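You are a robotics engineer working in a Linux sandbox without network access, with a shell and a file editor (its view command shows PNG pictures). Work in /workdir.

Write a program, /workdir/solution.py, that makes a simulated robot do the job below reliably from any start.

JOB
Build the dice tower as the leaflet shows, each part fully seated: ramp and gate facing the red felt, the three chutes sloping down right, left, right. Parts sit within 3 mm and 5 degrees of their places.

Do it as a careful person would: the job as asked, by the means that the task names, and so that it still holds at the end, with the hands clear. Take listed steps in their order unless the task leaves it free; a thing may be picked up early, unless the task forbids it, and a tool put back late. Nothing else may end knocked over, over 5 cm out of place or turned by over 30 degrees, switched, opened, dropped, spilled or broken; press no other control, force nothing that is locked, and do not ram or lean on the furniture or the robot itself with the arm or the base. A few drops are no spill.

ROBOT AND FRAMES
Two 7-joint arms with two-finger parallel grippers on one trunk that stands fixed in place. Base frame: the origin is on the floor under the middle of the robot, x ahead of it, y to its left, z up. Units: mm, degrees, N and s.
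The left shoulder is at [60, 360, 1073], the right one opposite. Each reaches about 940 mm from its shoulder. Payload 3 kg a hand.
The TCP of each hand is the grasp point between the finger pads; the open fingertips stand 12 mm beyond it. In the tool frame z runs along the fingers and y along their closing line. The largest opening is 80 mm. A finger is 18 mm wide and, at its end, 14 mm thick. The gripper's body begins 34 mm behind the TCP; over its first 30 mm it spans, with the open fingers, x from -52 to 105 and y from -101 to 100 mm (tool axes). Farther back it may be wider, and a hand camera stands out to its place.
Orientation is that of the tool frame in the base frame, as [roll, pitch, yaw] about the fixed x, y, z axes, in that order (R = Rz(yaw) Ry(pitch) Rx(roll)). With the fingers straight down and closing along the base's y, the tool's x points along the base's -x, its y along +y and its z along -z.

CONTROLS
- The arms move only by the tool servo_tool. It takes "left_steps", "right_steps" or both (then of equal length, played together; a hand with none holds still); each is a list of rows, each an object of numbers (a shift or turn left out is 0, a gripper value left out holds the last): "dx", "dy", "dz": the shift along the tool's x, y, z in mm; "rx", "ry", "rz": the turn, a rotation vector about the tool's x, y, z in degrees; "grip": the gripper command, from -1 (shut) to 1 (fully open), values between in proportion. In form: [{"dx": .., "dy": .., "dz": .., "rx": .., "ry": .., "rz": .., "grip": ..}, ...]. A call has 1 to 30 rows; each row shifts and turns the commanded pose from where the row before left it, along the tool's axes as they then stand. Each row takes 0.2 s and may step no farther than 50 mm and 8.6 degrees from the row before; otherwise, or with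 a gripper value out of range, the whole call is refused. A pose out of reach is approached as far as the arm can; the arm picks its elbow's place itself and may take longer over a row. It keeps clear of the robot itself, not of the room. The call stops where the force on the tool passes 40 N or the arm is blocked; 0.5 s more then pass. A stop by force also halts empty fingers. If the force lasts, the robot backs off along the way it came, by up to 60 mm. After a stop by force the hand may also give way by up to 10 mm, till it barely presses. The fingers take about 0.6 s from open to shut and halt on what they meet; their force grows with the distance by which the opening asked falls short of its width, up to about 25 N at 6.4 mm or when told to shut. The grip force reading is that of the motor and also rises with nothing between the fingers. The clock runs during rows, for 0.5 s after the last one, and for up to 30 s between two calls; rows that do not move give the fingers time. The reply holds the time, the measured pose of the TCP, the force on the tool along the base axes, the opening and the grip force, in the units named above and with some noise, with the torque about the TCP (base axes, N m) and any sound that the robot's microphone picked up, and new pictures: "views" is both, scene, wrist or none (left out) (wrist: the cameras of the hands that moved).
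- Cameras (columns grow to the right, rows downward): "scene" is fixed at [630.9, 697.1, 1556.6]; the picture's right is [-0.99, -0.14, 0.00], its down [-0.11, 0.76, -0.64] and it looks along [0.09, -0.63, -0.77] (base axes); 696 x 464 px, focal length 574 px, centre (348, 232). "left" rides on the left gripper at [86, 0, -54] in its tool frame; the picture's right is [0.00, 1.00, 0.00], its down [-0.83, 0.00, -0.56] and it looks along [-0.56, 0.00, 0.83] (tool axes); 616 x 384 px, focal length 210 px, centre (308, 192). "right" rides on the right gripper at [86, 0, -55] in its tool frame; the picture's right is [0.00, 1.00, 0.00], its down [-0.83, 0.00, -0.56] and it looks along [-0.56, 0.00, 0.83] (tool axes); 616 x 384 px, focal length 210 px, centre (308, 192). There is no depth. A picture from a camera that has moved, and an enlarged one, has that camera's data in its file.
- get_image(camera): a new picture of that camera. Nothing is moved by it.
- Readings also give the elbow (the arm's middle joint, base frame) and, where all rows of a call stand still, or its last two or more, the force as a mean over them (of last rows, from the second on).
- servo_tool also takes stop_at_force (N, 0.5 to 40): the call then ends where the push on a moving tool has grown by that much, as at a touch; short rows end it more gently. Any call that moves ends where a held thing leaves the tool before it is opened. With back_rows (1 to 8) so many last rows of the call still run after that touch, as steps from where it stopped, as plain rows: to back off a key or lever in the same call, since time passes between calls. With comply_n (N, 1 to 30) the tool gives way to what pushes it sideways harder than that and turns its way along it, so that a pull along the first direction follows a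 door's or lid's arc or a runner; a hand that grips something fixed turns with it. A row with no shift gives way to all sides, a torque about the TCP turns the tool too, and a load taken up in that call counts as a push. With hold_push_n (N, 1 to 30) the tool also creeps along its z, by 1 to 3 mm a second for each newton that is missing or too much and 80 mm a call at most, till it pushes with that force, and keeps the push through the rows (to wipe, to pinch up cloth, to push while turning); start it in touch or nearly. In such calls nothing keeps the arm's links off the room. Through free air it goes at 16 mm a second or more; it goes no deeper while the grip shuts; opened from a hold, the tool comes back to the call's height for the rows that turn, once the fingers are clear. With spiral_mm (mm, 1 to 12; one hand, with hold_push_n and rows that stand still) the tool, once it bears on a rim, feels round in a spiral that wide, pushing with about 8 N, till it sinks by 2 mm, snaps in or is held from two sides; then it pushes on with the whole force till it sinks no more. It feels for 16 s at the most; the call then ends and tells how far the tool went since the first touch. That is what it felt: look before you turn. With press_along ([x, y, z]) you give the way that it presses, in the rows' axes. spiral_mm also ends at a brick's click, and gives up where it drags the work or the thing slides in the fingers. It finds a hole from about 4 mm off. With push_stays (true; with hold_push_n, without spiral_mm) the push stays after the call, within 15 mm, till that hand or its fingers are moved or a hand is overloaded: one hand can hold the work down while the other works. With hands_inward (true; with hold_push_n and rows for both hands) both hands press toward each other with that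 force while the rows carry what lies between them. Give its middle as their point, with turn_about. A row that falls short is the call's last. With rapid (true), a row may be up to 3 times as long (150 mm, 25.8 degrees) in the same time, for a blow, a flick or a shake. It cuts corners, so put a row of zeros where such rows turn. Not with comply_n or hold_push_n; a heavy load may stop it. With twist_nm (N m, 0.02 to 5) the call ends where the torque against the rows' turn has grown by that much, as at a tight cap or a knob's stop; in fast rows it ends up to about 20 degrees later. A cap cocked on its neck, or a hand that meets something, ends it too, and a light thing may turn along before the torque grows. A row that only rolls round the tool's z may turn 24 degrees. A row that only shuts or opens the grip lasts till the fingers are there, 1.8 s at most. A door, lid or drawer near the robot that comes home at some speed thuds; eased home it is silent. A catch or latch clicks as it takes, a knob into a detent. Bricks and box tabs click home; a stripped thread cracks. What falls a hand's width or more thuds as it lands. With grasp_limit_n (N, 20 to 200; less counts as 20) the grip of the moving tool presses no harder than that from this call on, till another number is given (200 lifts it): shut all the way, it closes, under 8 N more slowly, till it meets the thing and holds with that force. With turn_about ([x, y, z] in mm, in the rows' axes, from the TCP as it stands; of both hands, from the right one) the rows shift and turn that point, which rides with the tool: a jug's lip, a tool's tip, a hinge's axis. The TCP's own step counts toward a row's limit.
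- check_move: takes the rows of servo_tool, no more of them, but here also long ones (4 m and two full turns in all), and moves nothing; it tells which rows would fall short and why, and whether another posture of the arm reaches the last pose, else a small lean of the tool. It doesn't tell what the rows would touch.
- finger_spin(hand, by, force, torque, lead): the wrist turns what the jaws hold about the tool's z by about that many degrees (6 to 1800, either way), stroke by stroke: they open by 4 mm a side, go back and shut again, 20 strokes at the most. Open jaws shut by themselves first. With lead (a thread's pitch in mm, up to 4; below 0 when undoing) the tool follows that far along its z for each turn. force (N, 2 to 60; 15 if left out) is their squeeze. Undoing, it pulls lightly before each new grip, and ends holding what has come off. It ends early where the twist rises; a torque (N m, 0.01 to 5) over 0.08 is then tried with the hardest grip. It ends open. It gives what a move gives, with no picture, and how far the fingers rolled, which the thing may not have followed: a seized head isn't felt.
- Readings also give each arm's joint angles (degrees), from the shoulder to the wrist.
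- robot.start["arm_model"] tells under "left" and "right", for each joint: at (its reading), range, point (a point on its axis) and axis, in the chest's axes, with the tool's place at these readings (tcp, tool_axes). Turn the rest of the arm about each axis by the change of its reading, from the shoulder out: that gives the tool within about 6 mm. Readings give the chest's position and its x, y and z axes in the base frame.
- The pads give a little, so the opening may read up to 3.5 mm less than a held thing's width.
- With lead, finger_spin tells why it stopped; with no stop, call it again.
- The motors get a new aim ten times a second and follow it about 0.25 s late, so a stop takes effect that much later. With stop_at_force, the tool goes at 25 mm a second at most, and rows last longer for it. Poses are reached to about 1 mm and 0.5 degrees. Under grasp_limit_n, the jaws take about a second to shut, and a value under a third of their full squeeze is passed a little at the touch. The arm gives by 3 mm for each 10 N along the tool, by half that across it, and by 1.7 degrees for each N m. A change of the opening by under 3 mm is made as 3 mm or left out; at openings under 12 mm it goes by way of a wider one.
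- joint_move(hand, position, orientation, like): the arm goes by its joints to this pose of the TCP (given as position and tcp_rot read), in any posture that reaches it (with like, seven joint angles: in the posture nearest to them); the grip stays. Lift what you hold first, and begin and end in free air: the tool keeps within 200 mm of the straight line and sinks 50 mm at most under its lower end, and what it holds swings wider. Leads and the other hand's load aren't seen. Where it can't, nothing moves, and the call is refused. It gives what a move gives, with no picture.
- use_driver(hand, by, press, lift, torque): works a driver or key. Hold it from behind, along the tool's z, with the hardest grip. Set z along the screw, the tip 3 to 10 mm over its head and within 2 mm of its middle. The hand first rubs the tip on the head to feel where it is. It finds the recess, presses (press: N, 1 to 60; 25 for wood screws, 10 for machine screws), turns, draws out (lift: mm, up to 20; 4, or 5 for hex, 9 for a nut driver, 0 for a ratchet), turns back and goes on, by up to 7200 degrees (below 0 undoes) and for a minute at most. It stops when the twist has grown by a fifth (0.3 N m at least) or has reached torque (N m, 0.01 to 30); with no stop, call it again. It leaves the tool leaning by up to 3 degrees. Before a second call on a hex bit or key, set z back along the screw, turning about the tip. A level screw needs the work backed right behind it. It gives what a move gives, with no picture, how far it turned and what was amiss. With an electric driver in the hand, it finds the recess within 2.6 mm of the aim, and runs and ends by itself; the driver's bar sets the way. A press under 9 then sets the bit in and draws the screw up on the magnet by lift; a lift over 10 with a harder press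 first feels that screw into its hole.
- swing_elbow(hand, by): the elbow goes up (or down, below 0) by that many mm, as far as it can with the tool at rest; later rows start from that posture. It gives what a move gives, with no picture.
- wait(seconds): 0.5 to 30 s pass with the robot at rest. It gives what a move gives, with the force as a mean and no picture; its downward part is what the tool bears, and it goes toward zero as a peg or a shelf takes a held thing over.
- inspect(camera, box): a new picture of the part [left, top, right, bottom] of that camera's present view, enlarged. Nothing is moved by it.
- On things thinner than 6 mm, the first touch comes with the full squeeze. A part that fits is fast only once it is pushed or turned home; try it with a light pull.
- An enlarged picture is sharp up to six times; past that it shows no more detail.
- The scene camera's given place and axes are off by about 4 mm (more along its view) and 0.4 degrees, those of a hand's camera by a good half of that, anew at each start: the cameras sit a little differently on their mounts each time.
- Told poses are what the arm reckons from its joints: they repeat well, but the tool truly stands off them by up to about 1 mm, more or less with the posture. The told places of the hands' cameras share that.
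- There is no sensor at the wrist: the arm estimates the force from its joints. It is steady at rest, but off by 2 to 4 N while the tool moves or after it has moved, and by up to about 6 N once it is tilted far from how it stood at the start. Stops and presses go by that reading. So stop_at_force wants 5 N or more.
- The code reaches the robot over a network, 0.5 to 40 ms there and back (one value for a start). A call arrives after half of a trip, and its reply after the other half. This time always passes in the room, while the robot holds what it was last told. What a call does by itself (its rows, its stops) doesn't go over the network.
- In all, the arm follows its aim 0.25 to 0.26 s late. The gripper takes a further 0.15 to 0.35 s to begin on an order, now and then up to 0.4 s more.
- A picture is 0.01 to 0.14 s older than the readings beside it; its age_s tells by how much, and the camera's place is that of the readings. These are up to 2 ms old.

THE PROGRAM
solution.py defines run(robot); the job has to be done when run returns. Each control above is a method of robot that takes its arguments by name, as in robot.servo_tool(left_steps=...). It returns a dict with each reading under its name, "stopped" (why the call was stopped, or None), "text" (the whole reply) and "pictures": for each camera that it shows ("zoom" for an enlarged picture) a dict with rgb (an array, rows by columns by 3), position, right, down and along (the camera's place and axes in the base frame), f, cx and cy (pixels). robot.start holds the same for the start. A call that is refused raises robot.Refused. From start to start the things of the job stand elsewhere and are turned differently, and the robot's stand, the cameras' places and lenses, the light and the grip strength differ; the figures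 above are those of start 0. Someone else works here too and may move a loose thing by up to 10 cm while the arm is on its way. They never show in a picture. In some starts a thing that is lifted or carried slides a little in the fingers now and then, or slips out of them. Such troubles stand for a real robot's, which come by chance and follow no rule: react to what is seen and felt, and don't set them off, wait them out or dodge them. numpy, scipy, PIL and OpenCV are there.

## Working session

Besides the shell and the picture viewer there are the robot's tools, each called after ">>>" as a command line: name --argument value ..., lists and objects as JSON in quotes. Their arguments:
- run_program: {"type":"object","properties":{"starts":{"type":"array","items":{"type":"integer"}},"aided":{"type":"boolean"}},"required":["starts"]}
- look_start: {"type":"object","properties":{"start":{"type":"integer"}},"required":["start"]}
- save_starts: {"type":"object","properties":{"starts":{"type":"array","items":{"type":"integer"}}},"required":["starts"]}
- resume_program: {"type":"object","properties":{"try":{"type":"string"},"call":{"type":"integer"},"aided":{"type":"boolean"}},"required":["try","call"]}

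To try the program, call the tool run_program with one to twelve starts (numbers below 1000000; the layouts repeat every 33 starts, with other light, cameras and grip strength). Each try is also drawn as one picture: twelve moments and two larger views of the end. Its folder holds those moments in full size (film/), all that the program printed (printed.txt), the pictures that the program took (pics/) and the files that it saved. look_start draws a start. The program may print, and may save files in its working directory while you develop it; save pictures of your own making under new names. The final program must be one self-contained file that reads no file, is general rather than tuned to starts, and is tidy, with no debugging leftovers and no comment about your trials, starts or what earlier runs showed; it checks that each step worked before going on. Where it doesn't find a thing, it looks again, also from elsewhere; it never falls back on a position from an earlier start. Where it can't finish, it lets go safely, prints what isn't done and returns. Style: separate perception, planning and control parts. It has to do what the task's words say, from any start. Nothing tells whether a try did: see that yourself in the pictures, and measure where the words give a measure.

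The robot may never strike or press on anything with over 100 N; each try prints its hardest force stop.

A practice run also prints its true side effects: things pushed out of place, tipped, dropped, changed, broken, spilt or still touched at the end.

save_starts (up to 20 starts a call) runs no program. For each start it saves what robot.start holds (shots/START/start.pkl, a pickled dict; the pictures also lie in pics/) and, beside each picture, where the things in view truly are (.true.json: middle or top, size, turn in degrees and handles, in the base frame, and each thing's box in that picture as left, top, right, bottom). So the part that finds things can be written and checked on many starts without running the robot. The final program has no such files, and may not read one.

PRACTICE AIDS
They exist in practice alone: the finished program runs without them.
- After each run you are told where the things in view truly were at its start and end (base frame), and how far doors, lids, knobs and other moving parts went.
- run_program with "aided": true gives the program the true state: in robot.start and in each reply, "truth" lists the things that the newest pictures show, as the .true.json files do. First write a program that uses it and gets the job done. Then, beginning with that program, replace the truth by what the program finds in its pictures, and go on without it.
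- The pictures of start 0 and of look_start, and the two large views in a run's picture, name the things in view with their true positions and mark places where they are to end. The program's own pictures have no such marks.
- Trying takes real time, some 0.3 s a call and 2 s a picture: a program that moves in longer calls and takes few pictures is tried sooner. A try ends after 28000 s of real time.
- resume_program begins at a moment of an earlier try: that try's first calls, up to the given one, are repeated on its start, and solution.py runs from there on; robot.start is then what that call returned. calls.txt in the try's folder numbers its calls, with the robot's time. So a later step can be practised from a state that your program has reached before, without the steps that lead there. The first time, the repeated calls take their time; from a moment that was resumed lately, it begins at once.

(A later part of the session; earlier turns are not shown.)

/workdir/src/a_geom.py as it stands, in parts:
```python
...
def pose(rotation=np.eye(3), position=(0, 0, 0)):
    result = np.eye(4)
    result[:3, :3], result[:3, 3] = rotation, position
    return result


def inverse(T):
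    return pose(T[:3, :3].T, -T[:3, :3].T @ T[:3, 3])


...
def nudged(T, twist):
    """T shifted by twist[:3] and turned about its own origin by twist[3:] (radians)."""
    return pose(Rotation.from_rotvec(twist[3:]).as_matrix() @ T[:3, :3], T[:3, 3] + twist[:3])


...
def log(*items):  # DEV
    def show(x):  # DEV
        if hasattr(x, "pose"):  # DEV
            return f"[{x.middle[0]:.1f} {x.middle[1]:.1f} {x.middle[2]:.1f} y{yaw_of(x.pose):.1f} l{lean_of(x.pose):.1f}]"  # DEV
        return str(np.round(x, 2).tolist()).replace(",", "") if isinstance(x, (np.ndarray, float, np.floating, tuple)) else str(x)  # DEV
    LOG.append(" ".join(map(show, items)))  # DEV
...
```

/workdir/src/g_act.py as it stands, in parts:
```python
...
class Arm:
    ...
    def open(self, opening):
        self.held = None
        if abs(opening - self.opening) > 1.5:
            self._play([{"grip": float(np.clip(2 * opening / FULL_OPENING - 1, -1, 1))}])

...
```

```bash
cd /workdir; cat src/h_job.py src/z_dev.py; cat tmp/mk.sh; cat tmp/dev.py; sed -n '150,400p' runs/010_start3/log.txt | cut -c1-170 | grep -v "^   move\|^    #\|look False"
```

```text
from g_act import *
#--


# ======================================================================================
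# Control: the job
# ======================================================================================

# Where each camera looks from: its place relative to the board's middle, the hand's yaw and pitch.
STATIONS = {"left": [((-170, 190, 280), 0, 8), ((-10, 300, 270), -90, 15),
                     ((110, 130, 290), -170, 25), ((-170, 0, 210), 0, -15)],
            "right": [((-170, -170, 280), 0, 8), ((-40, -290, 270), 90, 15), ((60, -150, 290), 175, 25)]}
HOVER = 16.0
# Where a part is aimed, relative to its place, at each attempt to seat it.
ATTEMPTS = [(0, 0), (0, 0), (0, 0.6), (0, -0.6), (0.6, 0), (-0.6, 0), (0.6, 0.6), (-0.6, -0.6), (-0.6, 0.6), (0.6, -0.6)]
MOST_SURVEYS, MOST_TRANSFERS = 14, 45


class Job:
    def __init__(self, robot):
        self.robot = robot
        self.arms = {hand: Arm(robot, hand) for hand in HANDS}
        self.world = World(None)
        self.planner = Planner(robot.start, self.world)
        self.busy = None
        self.calibrated, self.misses, self.transfers = False, 0, 0

    # ---- the whole job -----------------------------------------------------------------

    def build(self):
        """Builds the tower; returns whether a last look round has found it complete."""
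        for _ in range(MOST_SURVEYS):
            try:
                self.survey()
                if len(self.world.built) == len(LEAFLET_STEPS):
                    return True
                while len(self.world.built) < len(LEAFLET_STEPS) and self.transfers < MOST_TRANSFERS:
                    self.next_move()
            except (Trouble, self.robot.Refused) as trouble:
                print("Looking again:", trouble)
                log("TROUBLE", trouble)
                self.let_go()
        return False

    def next_move(self):
        choice = self.planner.next_transfer()
        if choice is None:
            self.misses += 1
            self.planner.barred.clear()
            raise Trouble("no " + LEAFLET_STEPS[len(self.world.built)].label + " in sight and in reach")
        body, transfer = choice
        arm = self.use(transfer.hand)
        log(LEAFLET_STEPS[len(self.world.built)].label.upper(), body.shape.name, body, transfer.hand, "final" if transfer.final else "aside", transfer.grasp[:3, 3], "lean", round(lean_of(transfer.source @ transfer.grasp @ FINGERS_DOWN)), round(lean_of(transfer.target @ transfer.grasp @ FINGERS_DOWN)), "yaw", round(swing_and_spin(transfer.source @ transfer.grasp)[1]), round(swing_and_spin(transfer.target @ transfer.grasp)[1]))
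        if self.in_reach(arm, transfer) and self.pick(arm, body, transfer):
            self.transfers += 1
            if transfer.final:
                self.seat(arm, LEAFLET_STEPS[len(self.world.built)], transfer.target)
            else:
                self.set_down(arm, transfer.target)
            self.world.adopt_seated()
            self.misses = 0

    def in_reach(self, arm, transfer):
        """Asks the arm whether it can make the transfer; if not, the planner is told which end fails."""
        corners = []
        for where in (transfer.source, transfer.target):
            tool = where @ transfer.grasp
            corners += [shift(z=60) @ tool, tool, shift(z=60) @ tool]
            if not arm.can_reach(corners):
                self.planner.barred.append((arm.hand, tool))
                return False
        return True

    # ---- getting about -----------------------------------------------------------------

    def travel(self, arm, goal, relief=None):
        relief = relief or travel_relief(self.world, arm.held)
        for _ in range(3):
            way = way_over(relief, arm.reach, arm.tool, goal, arm.opening, arm.load)
            if not arm.follow(way, 25 if arm.held else 35):
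                raise Trouble("the arm was stopped: %s" % arm.reading["stopped"])
            if np.all(np.less(gap(arm.tool, goal), (4, 3))):
                return
        self.planner.barred.append((arm.hand, goal))
        raise Trouble("the arm fell short")

    def park(self, arm):
        rest = tool_pose(arm.reach.shoulder + [370, 80 * arm.reach.side, 10])
        if gap(arm.tool, rest)[0] > 20:
            self.travel(arm, rest)

    def use(self, hand):
        """Gets the other arm out of this one's way."""
        if self.busy != hand:
            self.park(self.arms[HANDS[1 - HANDS.index(hand)]])
            self.busy = hand
        return self.arms[hand]

    def let_go(self):
        """Sets down what a hand still holds, and draws the hand up."""
        arm = self.arms.get(self.busy)
        try:
            if arm and arm.held:
                arm.follow([shift(z=30) @ arm.tool], 5)
                spot = self.planner.resting_place(arm.held, arm.hand, arm.grasp, arm.width)
                if spot is not None:
                    self.set_down(arm, spot)
        except Trouble as trouble:
            print("While setting down:", trouble)
            log("TROUBLE2", trouble)

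    # ---- looking -----------------------------------------------------------------------

    def survey(self):
        """Looks from all round and finds the board, the base, what is built and the loose parts."""
        world = self.world
        if world.board is None:
            self.find_the_board()
        pictures, details = self.go_round()
        balance_on_board(pictures, world)
        if not self.calibrated:
            find_board(pictures, world)
            balance_on_board(pictures, world)
        base = find_base(pictures, world.board, LEAFLET_STEPS[:len(world.built)])
        if base is None:
            self.misses += 1
            raise Trouble("the base is not in sight")
        if self.calibrated:
            move_together(world.tower[::-1], base.pose)
        else:
            world.base, self.calibrated = base, True
            score = fit([base], pictures + details, (), doubt(8, (0.3, 0.3, 8)), (5, 3, 1.5, 0.6, 0.6),
                [arm.camera for arm in self.arms.values()])
            find_board(pictures, world)
            world.leaflet = find_leaflet(pictures, world.board)
            log("calibrated", score, base, world.board, world.leaflet, *[arm.camera.mount[:3, 3] for arm in self.arms.values()])
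        self.take_stock(pictures)

    def find_the_board(self):
        pictures = [arm.first_picture for arm in self.arms.values()]
        pictures.append(Picture(self.robot.get_image(camera="scene")["pictures"]["scene"], Camera()))
        for picture in pictures:
            balance_on_room(picture)
        self.world.board = find_board_roughly(pictures)
        if self.world.board is None:
            raise Trouble("the work board is not in sight")

    def go_round(self):
        """Pictures from all stations and, till the cameras are calibrated, enlarged ones of the base."""
        world, pictures, details = self.world, [], []
        relief = survey_relief(world)
        aside = 35 * min(self.misses, 2) * turn("z", 130 * self.misses)[:3, 0] + 20 * min(self.misses, 3) * UP
        for hand in sorted(HANDS, key=lambda hand: hand != self.busy):
            arm = self.use(hand)
            self.travel(arm, clear_of(relief, arm.reach, arm.tool, arm.opening), relief)
            arm.open(FULL_OPENING)
            for lens, yaw, pitch in STATIONS[hand]:
                tool = arm.reach.viewpoint(world.board.middle + lens + aside, yaw, pitch)
                self.travel(arm, clear_of(relief, arm.reach, tool, arm.opening), relief)
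                pictures.append(arm.look())
                felt = None if self.calibrated else find_felt(pictures, world.board)
                if felt is not None:
                    details.append(arm.look(felt[:3, 3], 90))
        return pictures, details

    def take_stock(self, pictures):
        world = self.world
        missing = [is_missing(body, pictures, world.tower) for body in world.built]
        del world.built[(missing + [True]).index(True):]
        steps = LEAFLET_STEPS[len(world.built):]
        hints = [Body(step.shape, shift(z=rise) @ world.place(step))
                 for step in steps[:1] + steps[-1:] for rise in (0, step.entry / 2, step.entry)]
        world.loose = find_loose_parts([step.shape for step in steps], pictures, world, 120 + 40 * self.misses, hints) if steps else []
        world.adopt_seated()
        log("stock", len(world.built), len(world.loose), world.base)

    def look_at_part(self, arm, body):
        """Corrects a loose part's pose from close by. Returns whether it lies the way round that was believed."""
        picture, believed = arm.look(body.middle, body.shape.radius + 6), body.pose
        score = fit([body], [picture], self.world.kit, doubt(2.5, 3), (3.5, 1.2, 0.5))
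        log("  part", score, twist_between(believed, body.pose) * [1, 1, 1, 57.3, 57.3, 57.3])
        if score < 0.52:
            body.pose = believed
            raise Trouble("the %s is not where it was" % body.shape.name)
        scores = likenesses(body, [picture], self.world.kit)
        log("  ways", scores, body.lead)
        scores[0] += body.lead
        take_likeliest(body, scores)
        body.lead = scores.max() - np.sort(np.r_[0, scores])[-2]
        return scores.argmax() == 0

    def check_surroundings(self, arm):
        picture = arm.look()
        for body in besides(self.world.kit, arm.held):
            if is_missing(body, [picture], self.world.kit):
                raise Trouble("the %s has been moved" % body.shape.name)

    def look_at_hand(self, arm, picture):
        """Measures how the held part sits in the fingers."""
        arm.held.pose = picture.tool @ inverse(arm.grasp)
        if not find_in_hand(arm.held, picture, self.world.tower):
            arm.held.pose = picture.tool @ inverse(arm.grasp)
            raise Trouble("the held %s can't be made out" % arm.held.shape.name)
        arm.grasp = inverse(arm.held.pose) @ picture.tool

    def look_at_joint(self, arm, step, radius):
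        """Measures the held part and the place for it in one picture."""
        picture = arm.look((arm.held.middle + self.world.place(step)[:3, 3]) / 2, radius)
        self.look_at_hand(arm, picture)
        if not find_tower_again(self.world, picture):
            raise Trouble("the base is not where it was")

    # ---- handling ----------------------------------------------------------------------

    def pick(self, arm, body, transfer):
        """Takes the part and lifts it a little. Returns False if a close look calls for another plan."""
        world = self.world
        body.pose = transfer.source
        relief = Relief(world.board, world.things(body), body)
        tool = body.pose @ transfer.grasp
        above = body.top - tool[2, 3] + 34
        opening = roomy_opening(relief, tool, transfer.width)
        self.travel(arm, drawn_out(tool, above))
        arm.open(opening)
        self.check_surroundings(arm)
        if not self.look_at_part(arm, body):
            return False
        tool = body.pose @ transfer.grasp
        tool = shift(z=np.clip(-grip_room(relief, tool[None], np.array([transfer.width]), FINGER_SLACK)[0], 0, 2)) @ tool
        arm.follow([drawn_out(tool, above - 8), tool], 5, stop_at_force=9)
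        if gap(arm.tool, tool)[0] < 3.5 and arm.close_on(body, transfer.width):
            arm.follow([shift(z=20) @ arm.tool], 6)
            return True
        arm.open(opening)
        arm.follow([drawn_out(arm.tool, above)], 6)
        self.planner.barred.append((arm.hand, tool))
        raise Trouble("the fingers didn't get hold of the %s" % body.shape.name)

    def seat(self, arm, step, target):
        """Lowers the held part into its place in the tower, and lets go once it is down."""
        world, body = self.world, arm.held
        twin = inverse(world.place(step)) @ target

        def tool_at(height):
            return world.aim(step) @ shift(*aside, height) @ twin @ arm.grasp

        for aside in ATTEMPTS:
            for _ in range(4):
                self.travel(arm, tool_at(step.entry + HOVER))
                self.look_at_joint(arm, step, 62)
                self.check_hold(arm, world.aim(step) @ twin)
                if np.all(np.less(gap(arm.tool, tool_at(step.entry + HOVER)), (4, 4))):
                    break
            arm.follow([tool_at(step.entry + HOVER - 5), tool_at(step.entry + 3.5)], 2.5, stop_at_force=9)
            if step.snug:
                self.look_at_joint(arm, step, 52)
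            arm.follow([tool_at(step.entry + 1.2), tool_at(-0.8)], 1.6, stop_at_force=8)
            log("  seat", aside, world.offset(body, step)[:3, 3], yaw_of(world.offset(body, step)), lean_of(world.offset(body, step)))
            if world.offset(body, step)[2, 3] < 1.5:
                self.release(arm)
                picture = arm.look(body.middle, 55)
                if not find_tower_again(world, picture) or fit([body], [picture], world.kit, doubt(2, 2.5), (3, 1, 0.4)) < 0.5:
                    raise Trouble("the %s doesn't show in its place" % step.label)
                log("  placed", match_score([body], [picture], world.kit)[0], world.offset(body, step)[:3, 3], yaw_of(world.offset(body, step)), lean_of(world.offset(body, step)))
                return
            arm.follow([shift(z=step.entry + HOVER - world.offset(body, step)[2, 3]) @ arm.tool], 4)
        raise Trouble("the %s doesn't go in" % step.label)

    def check_hold(self, arm, target):
        """Makes sure that the hand has room at the target with the part as it now sits in the fingers."""
        relief = Relief(self.world.board, self.world.things(arm.held), Body(arm.held.shape, target))
        tool = (target @ arm.grasp)[None]
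        if grip_room(relief, tool, np.array([arm.width]), 3)[0] < -4 or arm.reach.posture(tool).strain[0] > 1.15:
            raise Trouble("the %s has shifted too far in the fingers" % arm.held.shape.name)

    def set_down(self, arm, target):
        """Sets the held part down on the board and lets go."""
        body = arm.held
        self.travel(arm, shift(z=HOVER + 10) @ target @ arm.grasp)
        self.look_at_hand(arm, arm.look(body.middle, body.shape.radius + 10))
        self.check_hold(arm, target)
        arm.follow([shift(z=HOVER) @ target @ arm.grasp, shift(z=4) @ target @ arm.grasp], 4, stop_at_force=9)
        arm.follow([shift(z=-1.5) @ target @ arm.grasp], 1.6, stop_at_force=7)
        self.release(arm)
        self.look_at_part(arm, body)

    def release(self, arm):
        body, relief = arm.held, Relief(self.world.board, self.world.things(arm.held), arm.held)
        arm.open(roomy_opening(relief, arm.tool, arm.width))
        arm.follow([drawn_out(arm.tool, body.top - arm.tool[2, 3] + 32)], 6)


def run(robot):
    job = Job(robot)
    done = job.build()
    for arm in job.arms.values():
        job.park(arm)
    if not done:
        print("Not done:", ", ".join(step.label for step in LEAFLET_STEPS[len(job.world.built):]) or "the last check")
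#--


import pickle, time, traceback, gzip
_run = run
class _Rec:
    def __init__(self, robot):
        self._r, self.start, self.Refused, self.calls = robot, robot.start, robot.Refused, []
    def __getattr__(self, name):
        def call(**k):
            r = getattr(self._r, name)(**k)
            self.calls.append((name, k, r))
            if r.get("pictures") or r.get("stopped"): LOG.append(f"    #{len(self.calls)} {name} t={r.get('t')}" + (" " + r["text"][:400].replace("\n", " | ") if r.get("stopped") else ""))
            return r
        return call
def run(robot):
    rec = _Rec(robot); t0 = time.process_time()
    try: _run(rec)
    except Exception: LOG.append(traceback.format_exc()); print(traceback.format_exc()[-700:])
    LOG.append(f"cpu {time.process_time() - t0:.0f}")
    open("log.txt", "w").write("\n".join(LOG) + "\n")
    pickle.dump((robot.start, rec.calls), open("calls.pkl", "wb"))
cd /workdir/src; python3 ../tmp/build.py a_geom.py b_kit.py c_see.py d_find.py e_arm.py f_plan.py g_act.py h_job.py z_dev.py; cd ..; python3 -c "import solution" && wc -l solution.py
import sys,glob,pickle,time
sys.path.insert(0,'/workdir/src')
from c_see import *
def overlay(bodies,pic,others=(),sc=1.,crop=None):
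    im=cv2.resize(np.ascontiguousarray(pic.rgb[...,::-1]).astype(np.uint8),None,fx=sc,fy=sc,interpolation=cv2.INTER_CUBIC)
    for m in match_edges(bodies,[pic],others,.7):
        lk=agreement(m.offsets,m.strengths,np.maximum(.8*m.pixel,.35)).max(1)
        for p,l in zip(pic.project(m.points),lk): cv2.circle(im,tuple(np.round(((p+.5)*sc-.5)*16).astype(int)),12,(0,255,255) if l>.4 else (0,0,255),-1,cv2.LINE_AA,4)
    return im
def sheet(ims,cols=3,out='/workdir/tmp/m.png'):
    ims=list(ims)
    while len(ims)%cols: ims.append(ims[0]*0)
    cv2.imwrite(out,np.vstack([np.hstack(ims[i:i+cols]) for i in range(0,len(ims),cols)]))
def ps(T): return f"[{T[0,3]:.2f} {T[1,3]:.2f} {T[2,3]:.2f}] yaw {yaw_of(T):.2f} lean {lean_of(T):.2f}"
def load(i):
    d=pickle.load(open(sorted(glob.glob(f'/workdir/runs/*_start{i}/survey.pkl'))[-1],'rb'))
    cams={c:Camera() for c in ('left','right','scene')}
    d['P0']=[Picture(d['start']['pictures'][c],cams[c]) for c in cams]
    d['wide']=[Picture(p,cams[p['hand']],p['tool'],80) for p in d['pics'] if p['tag']=='wide']
    d['zoom']=[Picture(p,cams[p['hand']],p['tool'],80) for p in d['pics'] if p['tag']=='base']
    d['cams']=cams
    return d
def crop(p,point,half=50,out=220,img=None):
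    u=p.project(point); q=apply(inverse(p.pose),point); h=half*p.focal/q[2]
    M=np.array([[out/2/h,0,out/2-u[0]*out/2/h],[0,out/2/h,out/2-u[1]*out/2/h]])
    return cv2.warpAffine((p.rgb[...,::-1] if img is None else img).astype(np.uint8),M,(out,out),flags=cv2.INTER_CUBIC)
  part 0.72 [0.82 -1.38 -0.03 -0.35 -0.03 0.18]
  ways [0.77 0.72 0.68 0.73] 0.03
   shut 55.6 26.2 
  in hand 0.82 1 [0.99 0.28 -0.26 -0.29 0.01 0.15]
  tower 0.0 [-0.25 0.02 0.09 -0.0 0.0 -0.04]
TROUBLE the base is not where it was
  in hand 0.68 1 [-0.78 -0.3 -0.19 -0.11 0.01 0.01]
  part 0.7 [-0.09 -0.15 -0.14 -0.31 0.01 0.01]
  ways [0.77 0.72 0.7 0.72] 0.08
 found crown [715.9 -75.4 762.5 y22.1 l0.2] [0.79]
 found fence [684.4 303.6 763.6 y179.1 l0.3] [0.79 0.67]
 found chute [565.2 -11.2 761.8 y-144.1 l0.4] [0.75 0.65 0.61 0.68]
 found chute [686.7 243.7 761.6 y-162.5 l0.2] [0.75 0.67 0.63 0.67]
 found ramp [762.5 72.6 770.6 y-88.8 l0.4] [0.72]
 found gatehouse [612.6 -127.0 777.9 y0.4 l0.3] [0.7 0.66 0.61 0.66]
 found chute [727.6 -171.9 761.4 y8.0 l1.2] [0.7 0.62 0.56 0.62]
 found storey [813.4 183.0 767.2 y98.0 l1.0] [0.71]
 found storey [841.7 280.5 766.5 y155.6 l1.5] [0.67]
stock 0 9 [715.1 71.4 750.1 y-88.9 l90.0]
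TROUBLE no ramp in sight and in reach
 found crown [715.8 -75.4 762.6 y22.1 l0.3] [0.77]
 found fence [684.4 303.6 763.7 y179.2 l0.7] [0.76 0.66]
 found chute [686.6 243.7 761.7 y-162.5 l0.4] [0.72 0.65 0.6 0.64]
 found chute [565.0 -11.2 761.7 y-144.2 l0.7] [0.71 0.62 0.57 0.62]
 found gatehouse [612.7 -127.1 777.7 y0.3 l0.6] [0.7 0.66 0.62 0.65]
 found chute [727.5 -171.8 761.5 y8.0 l1.2] [0.69 0.61 0.56 0.61]
 found storey [813.3 182.8 766.8 y97.8 l1.6] [0.69]
 found storey [841.6 280.4 766.5 y155.5 l1.0] [0.66]
 found ramp [763.6 74.9 769.5 y179.0 l2.3] [0.56]
stock 0 9 [715.0 71.4 750.0 y-89.0 l90.0]
TROUBLE no ramp in sight and in reach
 found crown [716.1 -75.4 762.8 y111.9 l0.2] [0.76]
 found fence [684.6 303.6 763.9 y179.2 l0.5] [0.79 0.69]
 found chute [686.7 243.3 762.2 y-162.8 l0.2] [0.74 0.66 0.61 0.65]
 found ramp [762.7 72.6 770.7 y-88.8 l1.2] [0.72]
 found chute [565.4 -11.2 761.7 y-144.2 l0.2] [0.71 0.62 0.57 0.63]
 found gatehouse [612.7 -127.2 778.0 y0.3 l0.8] [0.68 0.64 0.6 0.63]
 found chute [727.9 -171.9 761.8 y7.6 l1.2] [0.68 0.59 0.52 0.58]
 found storey [813.8 182.7 767.0 y97.7 l1.8] [0.68]
 found storey [842.0 280.2 766.6 y155.2 l1.8] [0.64]
stock 1 8 [715.3 71.2 750.5 y-89.1 l90.0]
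TROUBLE no gatehouse in sight and in reach
 found crown [716.0 -75.0 762.9 y-67.8 l0.2] [0.77]
 found fence [684.6 303.9 763.9 y179.3 l0.7] [0.76 0.67]
 found ramp [762.5 73.0 770.8 y-88.7 l0.4] [0.73]
 found gatehouse [612.8 -126.6 778.0 y0.3 l0.1] [0.71 0.67 0.63 0.67]
 found chute [565.1 -10.8 761.8 y-144.0 l0.3] [0.7 0.62 0.58 0.63]
 found chute [727.8 -171.5 761.8 y7.8 l1.4] [0.7 0.6 0.54 0.6]
 found chute [686.7 243.7 762.3 y-162.7 l0.6] [0.7 0.61 0.56 0.61]
 found storey [813.6 183.2 767.3 y97.9 l0.1] [0.63]
 found storey [841.7 280.6 766.8 y-25.0 l1.8] [0.61]
stock 1 8 [715.2 71.7 750.4 y-88.9 l90.0]
TROUBLE no gatehouse in sight and in reach
 found fence [684.4 303.6 763.8 y178.9 l0.5] [0.76 0.67]
 found crown [715.9 -75.6 762.6 y22.0 l0.5] [0.74]
 found chute [564.9 -11.1 761.4 y-143.9 l1.0] [0.69 0.6 0.56 0.61]
 found chute [727.5 -172.1 761.5 y8.0 l1.7] [0.69 0.61 0.55 0.6]
 found gatehouse [612.5 -127.2 778.0 y0.4 l0.7] [0.68 0.64 0.62 0.64]
 found chute [686.5 243.6 762.2 y-162.6 l1.1] [0.68 0.61 0.56 0.6]
 found storey [813.7 182.6 766.6 y97.4 l2.3] [0.66]
 found storey [841.4 280.5 766.8 y155.5 l1.5] [0.64]
 found ramp [763.5 74.8 770.3 y178.9 l2.5] [0.57]
Traceback (most recent call last):
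  File "solution.py", line 1807, in run
    try: _run(rec)
         ~~~~^^^^^
  File "solution.py", line 1786, in run
    done = job.build()
  File "solution.py", line 1525, in build
    self.survey()
    ~~~~~~~~~~~^^
  File "solution.py", line 1628, in survey
    self.take_stock(pictures)
    ~~~~~~~~~~~~~~~^^^^^^^^^^
  File "solution.py", line 1665, in take_stock
    world.adopt_seated()
    ~~~~~~~~~~~~~~~~~~^^
  File "solution.py", line 395, in adopt_seated
    and gap(offset, np.eye(4))[1] < 4):
        ~~~^^^^^^^^^^^^^^^^^^^
  File "solution.py", line 52, in gap
    twist = twist_between(A, B)
  File "solution.py", line 47, in twist_between
    return np.r_[B[:3, 3] - A[:3, 3], Rotation.from_matrix(B[:3, :3] @ A[:3, :3].T).as_rotvec()]
                                      ~~~~~~~~~~~~~~~~~~~~^^^^^^^^^^^^^^^^^^^^^^^^^
  File "scipy/spatial/transform/_rotation.pyx", line 1143, in scipy.spatial.transform._rotation.Rotation.from_matrix
ValueError: Non-positive determinant (left-handed or null coordinate frame) in rotation matrix 0: [[-4.28750519e-17 -2.79171044e-15  2.07008459e-19]
 [-9.54082565e-19 -6.21228929e-17  4.60648215e-21]
 [-4.86826443e-19 -3.16985847e-17  2.35048559e-21]].

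cpu 207
```

```bash
cd /workdir; python3 - <<'E'
import re
p='src/a_geom.py'; s=open(p).read()
s=s.replace('''    return pose(T[:3, :3].T, -T[:3, :3].T @ T[:3, 3])
''','''    return np.linalg.inv(T)
''')
s=s.replace('''    return pose(Rotation.from_rotvec(twist[3:]).as_matrix() @ T[:3, :3], T[:3, 3] + twist[:3])
''','''    return pose((Rotation.from_rotvec(twist[3:]) * Rotation.from_matrix(T[:3, :3])).as_matrix(), T[:3, 3] + twist[:3])
''')
open(p,'w').write(s)
E
bash tmp/mk.sh
```

```text
1811 solution.py
```

>>> run_program --starts '[3]'

```text
start 3: the program ran to its end; ended at 831 s after 413 calls; force stops 0; side effects: none; picture: runs/011_start3/film.png
truly, at the start (base frame, mm): dice tower base middle [715.0, 72.0, 760.0], turned -89.0 degrees; dice ramp middle [574.0, 225.0, 765.0], turned -117.0 degrees; gatehouse middle [818.0, -41.0, 777.0], turned -95.0 degrees; dice chute middle [686.0, 244.0, 761.0], turned -162.0 degrees; tower storey middle [813.0, 184.0, 767.0], turned -82.0 degrees; dice chute middle [728.0, -172.0, 761.0], turned 8.0 degrees; tower storey middle [841.0, 281.0, 767.0], turned -115.0 degrees; dice chute middle [565.0, -11.0, 761.0], turned -144.0 degrees; tower crown middle [716.0, -75.0, 762.0], turned 112.0 degrees; dice fence middle [684.0, 304.0, 763.0], turned 179.0 degrees; dice tower work board middle [717.0, 72.0, 744.0], turned -89.0 degrees
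truly, at the end (base frame, mm): dice tower base middle [704.0, 28.0, 760.0], turned -90.0 degrees; dice ramp middle [749.0, 77.0, 780.0], turned 90.0 degrees; gatehouse middle [751.0, 86.0, 780.0], turned 90.0 degrees; dice chute middle [752.0, 200.0, 776.0], turned -89.0 degrees; tower storey middle [750.0, 249.0, 767.0], turned 2.0 degrees; dice chute middle [607.0, -137.0, 761.0], turned -150.0 degrees; tower storey middle [751.0, 151.0, 777.0], turned 86.0 degrees; dice chute middle [751.0, 121.0, 777.0], turned 90.0 degrees; tower crown middle [716.0, -75.0, 762.0], turned 112.0 degrees; dice fence middle [684.0, 304.0, 763.0], turned 179.0 degrees
Looking again: the base is not where it was
Looking again: the second storey doesn't show in its place
Looking again: a part slipped out of the fingers
Looking again: the base is not where it was
Looking again: the base is not in sight
Looking again: the base is not in sight
Looking again: the base is not in sight
Looking again: the base is not in sight
Looking again: the base is not in sight
Looking again: the base is not in sight
Looking again: the base is not in sight
Looking again: the base is not in sight
Looking again: the base is not in sight
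Looking again: the base is not in sight
Not done: second chute, second storey, third chute, crown, fence
```

```bash
cd /workdir; cat > tmp/lg.sh <<'E'
#!/bin/bash
# brief log
grep -v "^   move\|^    #\|^   look" runs/$1*/log.txt | cut -c1-${2:-150}
E
chmod +x tmp/lg.sh; tmp/lg.sh 011 | grep -v "^ found" | head -120; grep -n "stopped" runs/011*/log.txt | grep "^[0-9]*:   move" | cut -c1-120
```

```text
calibrated 0.72 [715.1 71.2 760.8 y-88.9 l0.0] [717.6 71.6 747.7 y91.0 l0.0] [1031.4 67.2 885.3 y-9.0 l32.0] [0.54 0.62 -0.19] [2.35 -0.67 8.0]
stock 0 9 [715.1 71.2 760.8 y-88.9 l0.0]
RAMP ramp [575.3 224.4 764.8 y-117.2 l1.2] right final [0.0 10.25 23.03] lean 31 30 yaw 153 -179
  part 0.92 [-0.7 0.31 -0.3 0.58 1.37 -0.09]
  ways [0.96] 0.81
   shut 44.5 25.9 
  in hand 0.94 1 [-0.36 0.02 -0.07 -0.0 -0.11 -0.01]
  tower 0.7 [0.29 0.68 -1.06 -0.0 0.1 0.04]
  in hand 0.94 1 [0.22 0.19 0.58 0.01 0.03 -0.03]
  tower 0.73 [0.41 -0.1 -0.47 0.0 0.08 -0.12]
  seat [0 0] [-0.42 0.37 0.51] 0.07 0.16
  tower 0.71 [-0.47 -0.06 0.26 0.01 0.12 0.02]
  placed 0.93 [-0.48 0.13 0.37] 0.06 0.11
GATEHOUSE gatehouse [817.3 -41.7 777.5 y-95.0 l1.0] right final [0.0 -1.2 45.29] lean 19 20 yaw 175 -179
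  part 0.84 [0.57 -0.18 -1.35 -0.92 -0.18 0.02]
  ways [0.88 0.83 0.81 0.82] 0.05
   shut 55.6 25.8 
  in hand 0.78 1 [0.6 0.08 -0.26 0.06 -0.04 -0.02]
  tower 0.62 [-0.42 0.0 -0.51 -0.0 0.02 -0.1]
  in hand 0.74 1 [-0.0 0.19 0.07 -0.0 -0.01 0.05]
  tower 0.6 [0.33 0.0 0.63 -0.01 0.08 0.22]
  seat [0 0] [-0.17 0.37 0.2] 0.32 0.32
  tower 0.63 [-0.42 0.2 -0.49 0.02 -0.02 -0.06]
  placed 0.74 [-0.24 0.49 0.38] 0.23 0.11
FIRST CHUTE chute [565.3 -11.4 761.6 y-144.1 l0.4] left final [-0.61 0.0 16.45] lean 10 10 yaw -144 -89
  part 0.83 [0.08 -0.52 -0.43 0.12 -0.4 0.01]
  ways [0.91 0.81 0.75 0.82] 0.07
   shut 55.4 26.1 
  in hand 0.67 1 [-0.17 0.81 -0.05 -0.23 0.79 0.17]
  tower 0.61 [0.47 -1.21 1.26 -0.01 -0.24 -0.16]
  seat [0 0] [-1.07 0.28 1.16] 0.57 0.24
  tower 0.6 [-0.0 0.72 0.15 -0.01 -0.12 0.32]
  placed 0.74 [-0.42 0.62 0.58] 0.13 0.26
FIRST STOREY storey [813.4 183.0 766.8 y98.1 l1.1] left final [0.0 0.0 21.5] lean 1 0 yaw -82 -89
  part 0.85 [0.46 -0.03 0.41 0.39 -1.21 -0.07]
  ways [0.87] 0.71
   shut 55.6 26.1 
  in hand 0.79 3 [0.78 0.75 18.89 -0.1 0.38 0.37]
  tower 0.06 [1.72 -1.31 -0.16 0.0 -0.06 0.4]
TROUBLE the base is not where it was
  in hand 0.75 1 [0.41 0.58 -0.02 0.01 -0.02 0.01]
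  part 0.79 [0.02 0.25 0.2 -0.05 0.07 -0.15]
  ways [0.84] 1.58
stock 3 6 [703.9 27.6 761.0 y-90.0 l0.0]
FIRST STOREY storey [841.7 280.3 766.4 y155.7 l1.1] left final [0.0 -0.61 21.45] lean 9 10 yaw -24 0
  part 0.71 [0.25 0.5 0.92 -0.02 -1.1 -0.35]
  ways [0.75] 0.66
   shut 55.6 25.7 
  in hand 0.7 1 [0.68 0.1 0.21 -0.06 0.29 -0.03]
  tower 0.53 [-0.19 -0.3 -0.44 0.12 0.01 -0.07]
  seat [0 0] [-0.34 0.21 -0.02] 0.12 0.18
  tower 0.52 [-0.22 0.19 0.23 0.07 -0.05 0.35]
  placed 0.72 [-0.02 0.41 -0.37] -0.27 0.54
SECOND CHUTE chute [686.8 243.4 761.5 y-162.6 l0.3] left final [0.0 0.61 16.45] lean 10 10 yaw -73 -180
  part 0.85 [-0.38 0.34 -0.36 0.02 -0.37 0.14]
  ways [0.9 0.77 0.7 0.77] 0.07
   shut 55.4 25.7 
  in hand 0.71 1 [0.64 0.98 -0.04 0.06 0.08 0.05]
  tower 0.55 [0.5 -0.14 -0.26 -0.13 0.03 -0.27]
  seat [0 0] [-0.61 -0.62 -0.01] -0.36 0.11
  tower 0.46 [-0.14 -0.41 -0.2 0.01 0.14 -0.11]
  placed 0.78 [-0.16 -0.76 0.38] -0.18 0.22
SECOND STOREY storey [606.0 -135.4 767.2 y29.6 l1.0] left final [0.0 -0.61 21.45] lean 10 10 yaw -150 180
  check_move left hand would fall short: row 1, 2, 3 (row 1: joint 1 at its end (1 is at the shoulder); short by 186.0 mm and 24.0 degrees; another po
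SECOND STOREY storey [606.0 -135.4 767.2 y29.6 l1.0] left final [0.0 0.0 21.5] lean 1 0 yaw -60 180
  check_move left hand would fall short: row 1, 2, 3, 4, 5, 6 (row 1: joint 1 at its end (1 is at the shoulder); short by 32.0 mm and 16.0 degrees; an
SECOND STOREY storey [606.0 -135.4 767.2 y29.6 l1.0] left final [0.0 0.0 21.5] lean 1 0 yaw 30 180
  check_move left hand would fall short: row 1, 2, 3, 4, 5, 6, 7, 8 (row 1: joint 1 at its end (1 is at the shoulder); short by 13.0 mm and 10.0 degre
SECOND STOREY storey [606.0 -135.4 767.2 y29.6 l1.0] left final [0.0 0.0 21.5] lean 1 0 yaw -150 0
  check_move left hand would fall short: row 1, 2, 3 (row 1: joint 1 at its end (1 is at the shoulder); short by 198.0 mm and 27.0 degrees; another po
SECOND STOREY storey [606.0 -135.4 767.2 y29.6 l1.0] left final [0.0 -0.61 21.45] lean 10 10 yaw 30 180
  check_move left hand would fall short: row 1, 2, 3, 4, 5, 6, 7, 8 (row 1: joint 1 at its end (1 is at the shoulder); short by 16.0 mm and 12.0 degre
SECOND STOREY storey [606.0 -135.4 767.2 y29.6 l1.0] left final [0.0 -0.61 21.45] lean 10 10 yaw -150 0
  check_move left hand would fall short: row 1, 2, 3 (row 1: joint 1 at its end (1 is at the shoulder); short by 212.0 mm and 33.0 degrees; another po
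SECOND STOREY storey [606.0 -135.4 767.2 y29.6 l1.0] right final [0.0 -0.61 21.45] lean 10 10 yaw 30 180
  part 0.83 [-0.45 0.17 -1.65 -0.82 -0.22 -0.13]
  ways [0.83] 0.64
   shut 55.6 26.0 
  in hand 0.7 1 [0.67 0.51 -0.35 -0.09 -0.0 0.06]
  tower 0.53 [-0.1 0.35 -0.39 0.07 0.24 -0.13]
  seat [0 0] [-0.06 0.91 -0.46] -0.2 0.08
  tower 0.45 [0.07 0.13 -0.52 -0.01 0.03 0.03]
TROUBLE the second storey doesn't show in its place
stock 4 3 [703.9 27.8 760.6 y-90.1 l0.3]
SECOND CHUTE chute [727.7 -171.6 761.0 y8.0 l1.3] right final [0.0 0.61 16.45] lean 9 10 yaw 98 180
  part 0.86 [-0.25 -0.6 -1.34 -0.8 0.55 -0.48]
  ways [0.92 0.75 0.68 0.75] 0.07
   shut 55.4 25.8 
TROUBLE a part slipped out of the fingers
stock 4 3 [703.9 27.8 760.4 y-90.1 l0.2]
SECOND CHUTE chute [724.7 -122.9 775.4 y27.3 l28.0] right final [0.0 0.61 16.45] lean 19 10 yaw -63 0
  part 0.82 [0.86 0.83 -0.18 -0.54 0.28 0.02]
  ways [0.9 0.79 0.77 0.82] 0.05
   shut 55.6 26.0 
  in hand 0.74 7 [1.46 0.0 11.11 -0.15 20.46 0.22]
  tower 0.08 [2.47 1.69 0.87 -0.0 -0.02 0.6]
TROUBLE the base is not where it was
  in hand 0.64 4 [-2.11 1.06 -10.81 0.26 -19.99 0.38]
  part 0.83 [-0.22 0.32 -0.14 0.2 0.1 -0.22]
  ways [0.9 0.78 0.75 0.8] 0.13
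TROUBLE the base is not in sight
TROUBLE the base is not in sight
TROUBLE the base is not in sight
TROUBLE the base is not in sight
TROUBLE the base is not in sight
TROUBLE the base is not in sight
TROUBLE the base is not in sight
TROUBLE the base is not in sight
TROUBLE the base is not in sight
TROUBLE the base is not in sight
cpu 89
320:   move r 19 [-15.18 -127.85 -41.87 0.19 2.53 -53.1] stopped in row 7 (right hand): the held thing left the tool; th
377:   move r 6 [0.44 -0.12 1.43 -0.07 0.02 -0.14] stopped in row 5 (right hand): the force on the tool changed by as mu
```

View /workdir/runs/011_start3/film.png

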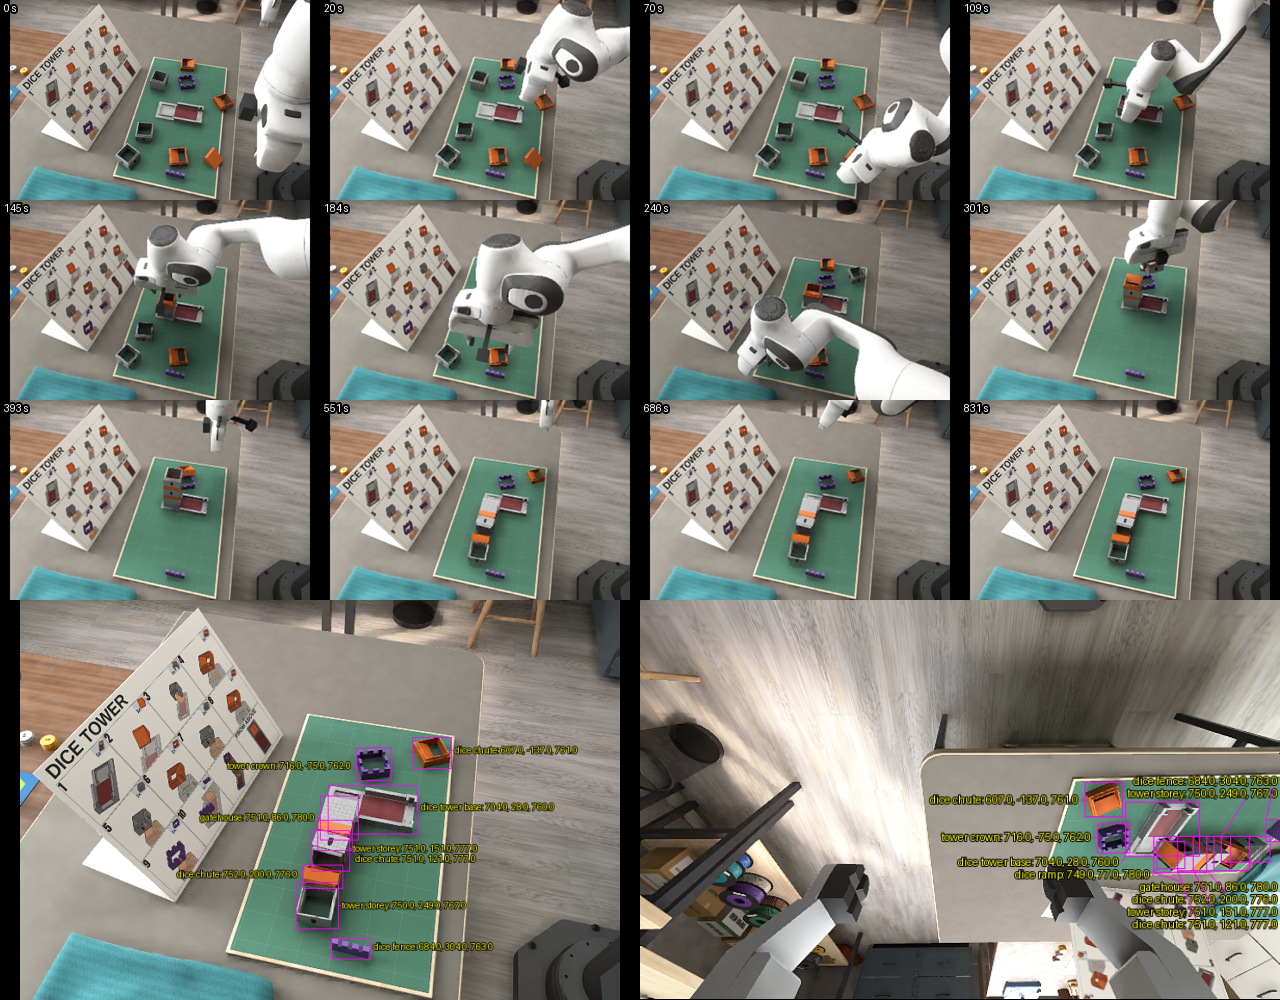

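```bash
cd /workdir; grep -n "FIRST STOREY" runs/011*/log.txt | head -1; awk '/FIRST STOREY/{c++} c==1' runs/011*/log.txt | head -32 | cut -c1-190; echo; awk '/^SECOND CHUTE/{c++} c==2' runs/011*/log.txt | head -18 | cut -c1-700; ls runs/011*/pics | sed -n '1,200p' | grep png | tr '\n' ' '
```

```text
133:FIRST STOREY storey [813.4 183.0 766.8 y98.1 l1.1] left final [0.0 0.0 21.5] lean 1 0 yaw -82 -89
FIRST STOREY storey [813.4 183.0 766.8 y98.1 l1.1] left final [0.0 0.0 21.5] lean 1 0 yaw -82 -89
   move l 10 [0.67 -0.63 -0.77 0.15 -0.1 -0.25]  [-0.4 -0.7 0.6] 76.5 [22 63 -15 58 15 62 -75]
    #81 get_image t=None
   look False [0.95 0.05] 210
    #82 inspect t=None
   look False [0.95 0.06] 522
  part 0.85 [0.46 -0.03 0.41 0.39 -1.21 -0.07]
  ways [0.87] 0.71
   move l 14 [0.7 0.49 0.33 0.04 -0.16 -0.18]  [-1.6 -0.6 0.6] 76.5 [21 67 -14 58 15 56 -75]
   shut 55.6 26.1 
   move l 6 [-0.2 0.2 -0.1 0.0 0.0 0.0]  [-1.1 -0.7 0.3] 55.1 [22 64 -14 60 15 57 -75]
   move l 13 [0.58 -0.06 2.42 -0.11 -0.16 0.25]  [1.7 0.8 3.1] 55.1 [31 53 -14 69 13 59 -72]
    #87 inspect t=None
   look False [1.03 0.06] 342
  in hand 0.79 3 [0.78 0.75 18.89 -0.1 0.38 0.37]
  tower 0.06 [1.72 -1.31 -0.16 0.0 -0.06 0.4]
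TROUBLE the base is not where it was
   move l 9 [-0.7 -0.2 -1.6 -0.1 0.1 -0.0]  [-0.6 -0.3 -0.2] 55.1 [31 51 -14 68 12 62 -72]
   move l 17 [0.56 0.37 0.0 -0.1 0.1 0.1]  [-0.7 -0.7 0.0] 55.1 [42 52 0 77 1 51 -108]
    #90 inspect t=None
   look False [1.26 0.09] 388
  in hand 0.75 1 [0.41 0.58 -0.02 0.01 -0.02 0.01]
   move l 10 [-0.08 -0.22 -0.08 -0.1 0.13 0.1]  [0.3 -0.6 -0.1] 55.1 [42 54 0 77 1 49 -108]
   move l 6 [0.82 -0.52 2.72 -0.04 -0.18 -0.3]  [-1.5 1.2 4.1] 55.1 [42 55 0 76 0 49 -108]
   move l 7 [-0.25 0.82 -3.42 0.0 0.0 0.0]  [-1.0 -0.9 -0.1] 76.0 [42 52 0 77 0 50 -108]
    #95 inspect t=None
   look False [1.35 0.04] 505
  part 0.79 [0.02 0.25 0.2 -0.05 0.07 -0.15]
  ways [0.84] 1.58
   move l 6 [-0.7 -0.3 0.81 0.36 -0.02 -0.0]  [-0.5 -1.3 0.6] 76.0 [42 48 0 78 0 54 -108]
   move l 24 [-0.91 0.18 -0.49 -0.1 0.3 0.01]  [1.3 -0.9 -0.1] 79.9 [41 18 -34 113 13 60 1]
    #99 get_image t=None

SECOND CHUTE chute [727.7 -171.6 761.0 y8.0 l1.3] right final [0.0 0.61 16.45] lean 9 10 yaw 98 180
   move r 16 [0.52 -2.09 -1.21 -0.05 0.09 -0.34]  [0.0 -1.6 0.7] 79.6 [-19 60 48 87 -59 62 -50]
    #196 get_image t=None
   look False [0.39 0.04] 210
    #197 inspect t=None
   look False [0.39 0.04] 544
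  part 0.86 [-0.25 -0.6 -1.34 -0.8 0.55 -0.48]
  ways [0.92 0.75 0.68 0.75] 0.07
   move r 12 [0.23 0.2 0.63 0.1 -0.16 0.18]  [0.8 -1.1 1.1] 75.6 [-17 64 45 84 -61 60 -49]
   shut 55.4 25.8 
   move r 6 [0.4 1.1 0.1 0.0 0.0 0.0]  [1.0 -2.3 -1.2] 55.4 [-17 62 46 85 -59 61 -49]
    #201 servo_tool t=384.7 t: 384.7 | left_position: [429.5, 440.3, 1083.4] | left_tcp_rot: [-179.9, 0.2, 179.9] | left_force: [-1.2, -1.2, 0.1] | left_moment: [0.06, 0.06, -0.14] | left_grip_width: 79.6 | left_grasp_force: 0.0 | left_joint angles: [73.8, -83.7, -57.3, 140.7, -60.0, 104.6, 40.2] | left_elbow: [40.2, 675.9, 1152.1] | right_position: [736.1, -100.5, 849.9] | right_tcp_rot: [179.5, -7.5, -53.2] | right_force: [1.4, -1.9, -0.2] | righ
   move r 19 [-15.18 -127.85 -41.87 0.19 2.53 -53.1] stopped in row 7 (right hand): the held thing left the tool; the commanded pose is now the measured one [1.4 -1.9 -0.2] 0.0 [-14 61 53 81 -59 66 -76]
TROUBLE a part slipped out of the fingers
   move r 6 [-0.2 -0.5 -0.28 -0.02 -0.14 -0.09]  [1.2 -0.6 0.2] 0.0 [-16 56 56 81 -55 70 -78]
   move r 21 [0.59 -0.22 0.71 -0.1 -0.2 0.21]  [2.4 -1.6 -0.6] 79.9 [-19 33 50 101 -24 66 39]
    #205 get_image t=None
   look False [0.43 0.06] 210
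000_left.png 000_right.png 000_scene.png 001_scene.png 006_left.png 007_zoom.png 009_left.png 010_zoom.png 013_left.png 014_zoom.png 017_left.png 018_zoom.png 023_right.png 024_zoom.png 027_right.png 028_zoom.png 030_right.png 031_zoom.png 037_right.png 038_zoom.png 045_zoom.png 047_zoom.png 052_zoom.png 058_right.png 059_zoom.png 066_zoom.png 068_zoom.png 073_zoom.png 081_left.png 082_zoom.png 088_zoom.png 094_zoom.png 098_left.png 099_zoom.png 105_zoom.png 109_zoom.png 114_zoom.png 119_left.png 122_left.png 124_left.png 126_left.png 132_right.png 134_right.png 137_right.png 144_left.png 145_zoom.png 151_zoom.png 157_zoom.png 161_left.png 162_zoom.png 168_zoom.png 173_zoom.png 186_right.png 187_zoom.png 194_zoom.png 199_zoom.png 204_right.png 206_right.png 208_right.png 214_left.png 216_left.png 218_left.png 221_left.png 228_right.png 229_zoom.png 238_right.png 240_right.png 242_right.png 246_left.png 248_left.png 251_left.png 253_left.png 260_right.png 261_zoom.png 268_zoom.png 272_zoom.png 277_zoom.png 281_right.png 283_right.png 285_right.png 290_left.png 292_left.png 294_left.png 296_left.png 299_left.png 301_left.png 304_left.png 306_left.png 310_right.png 312_right.png 314_right.png 318_right.png 320_right.png 322_right.png 326_left.png 328_left.png 330_left.png 333_left.png 336_left.png 338_left.png 
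```

```bash
cd /workdir; sed -n '92,112p' runs/011*/calls.txt | cut -c1-140; python3 - <<'E'
import cv2,numpy as np
R='runs/011_start3/pics/'
ims=[cv2.resize(cv2.imread(R+n+'.png'),(616,384)) for n in ['098_left','099_zoom','105_zoom','094_zoom']]
cv2.imwrite('tmp/m.png',np.vstack([np.hstack(ims[:2]),np.hstack(ims[2:])]))
E
```

```text
92 169.1 s servo_tool
93 170.7 s servo_tool
94 172.6 s servo_tool
95 172.6 s inspect
96 174.5 s servo_tool
97 175.4 s servo_tool
98 180.8 s servo_tool
99 180.8 s get_image
100 184.3 s servo_tool
101 184.4 s get_image
102 187.7 s servo_tool
103 187.8 s get_image
104 193.3 s servo_tool
105 193.4 s get_image
106 196.9 s servo_tool
107 198.1 s servo_tool
108 199.2 s servo_tool
109 202.6 s servo_tool
110 202.6 s get_image
111 206.2 s servo_tool
112 206.2 s get_image
```

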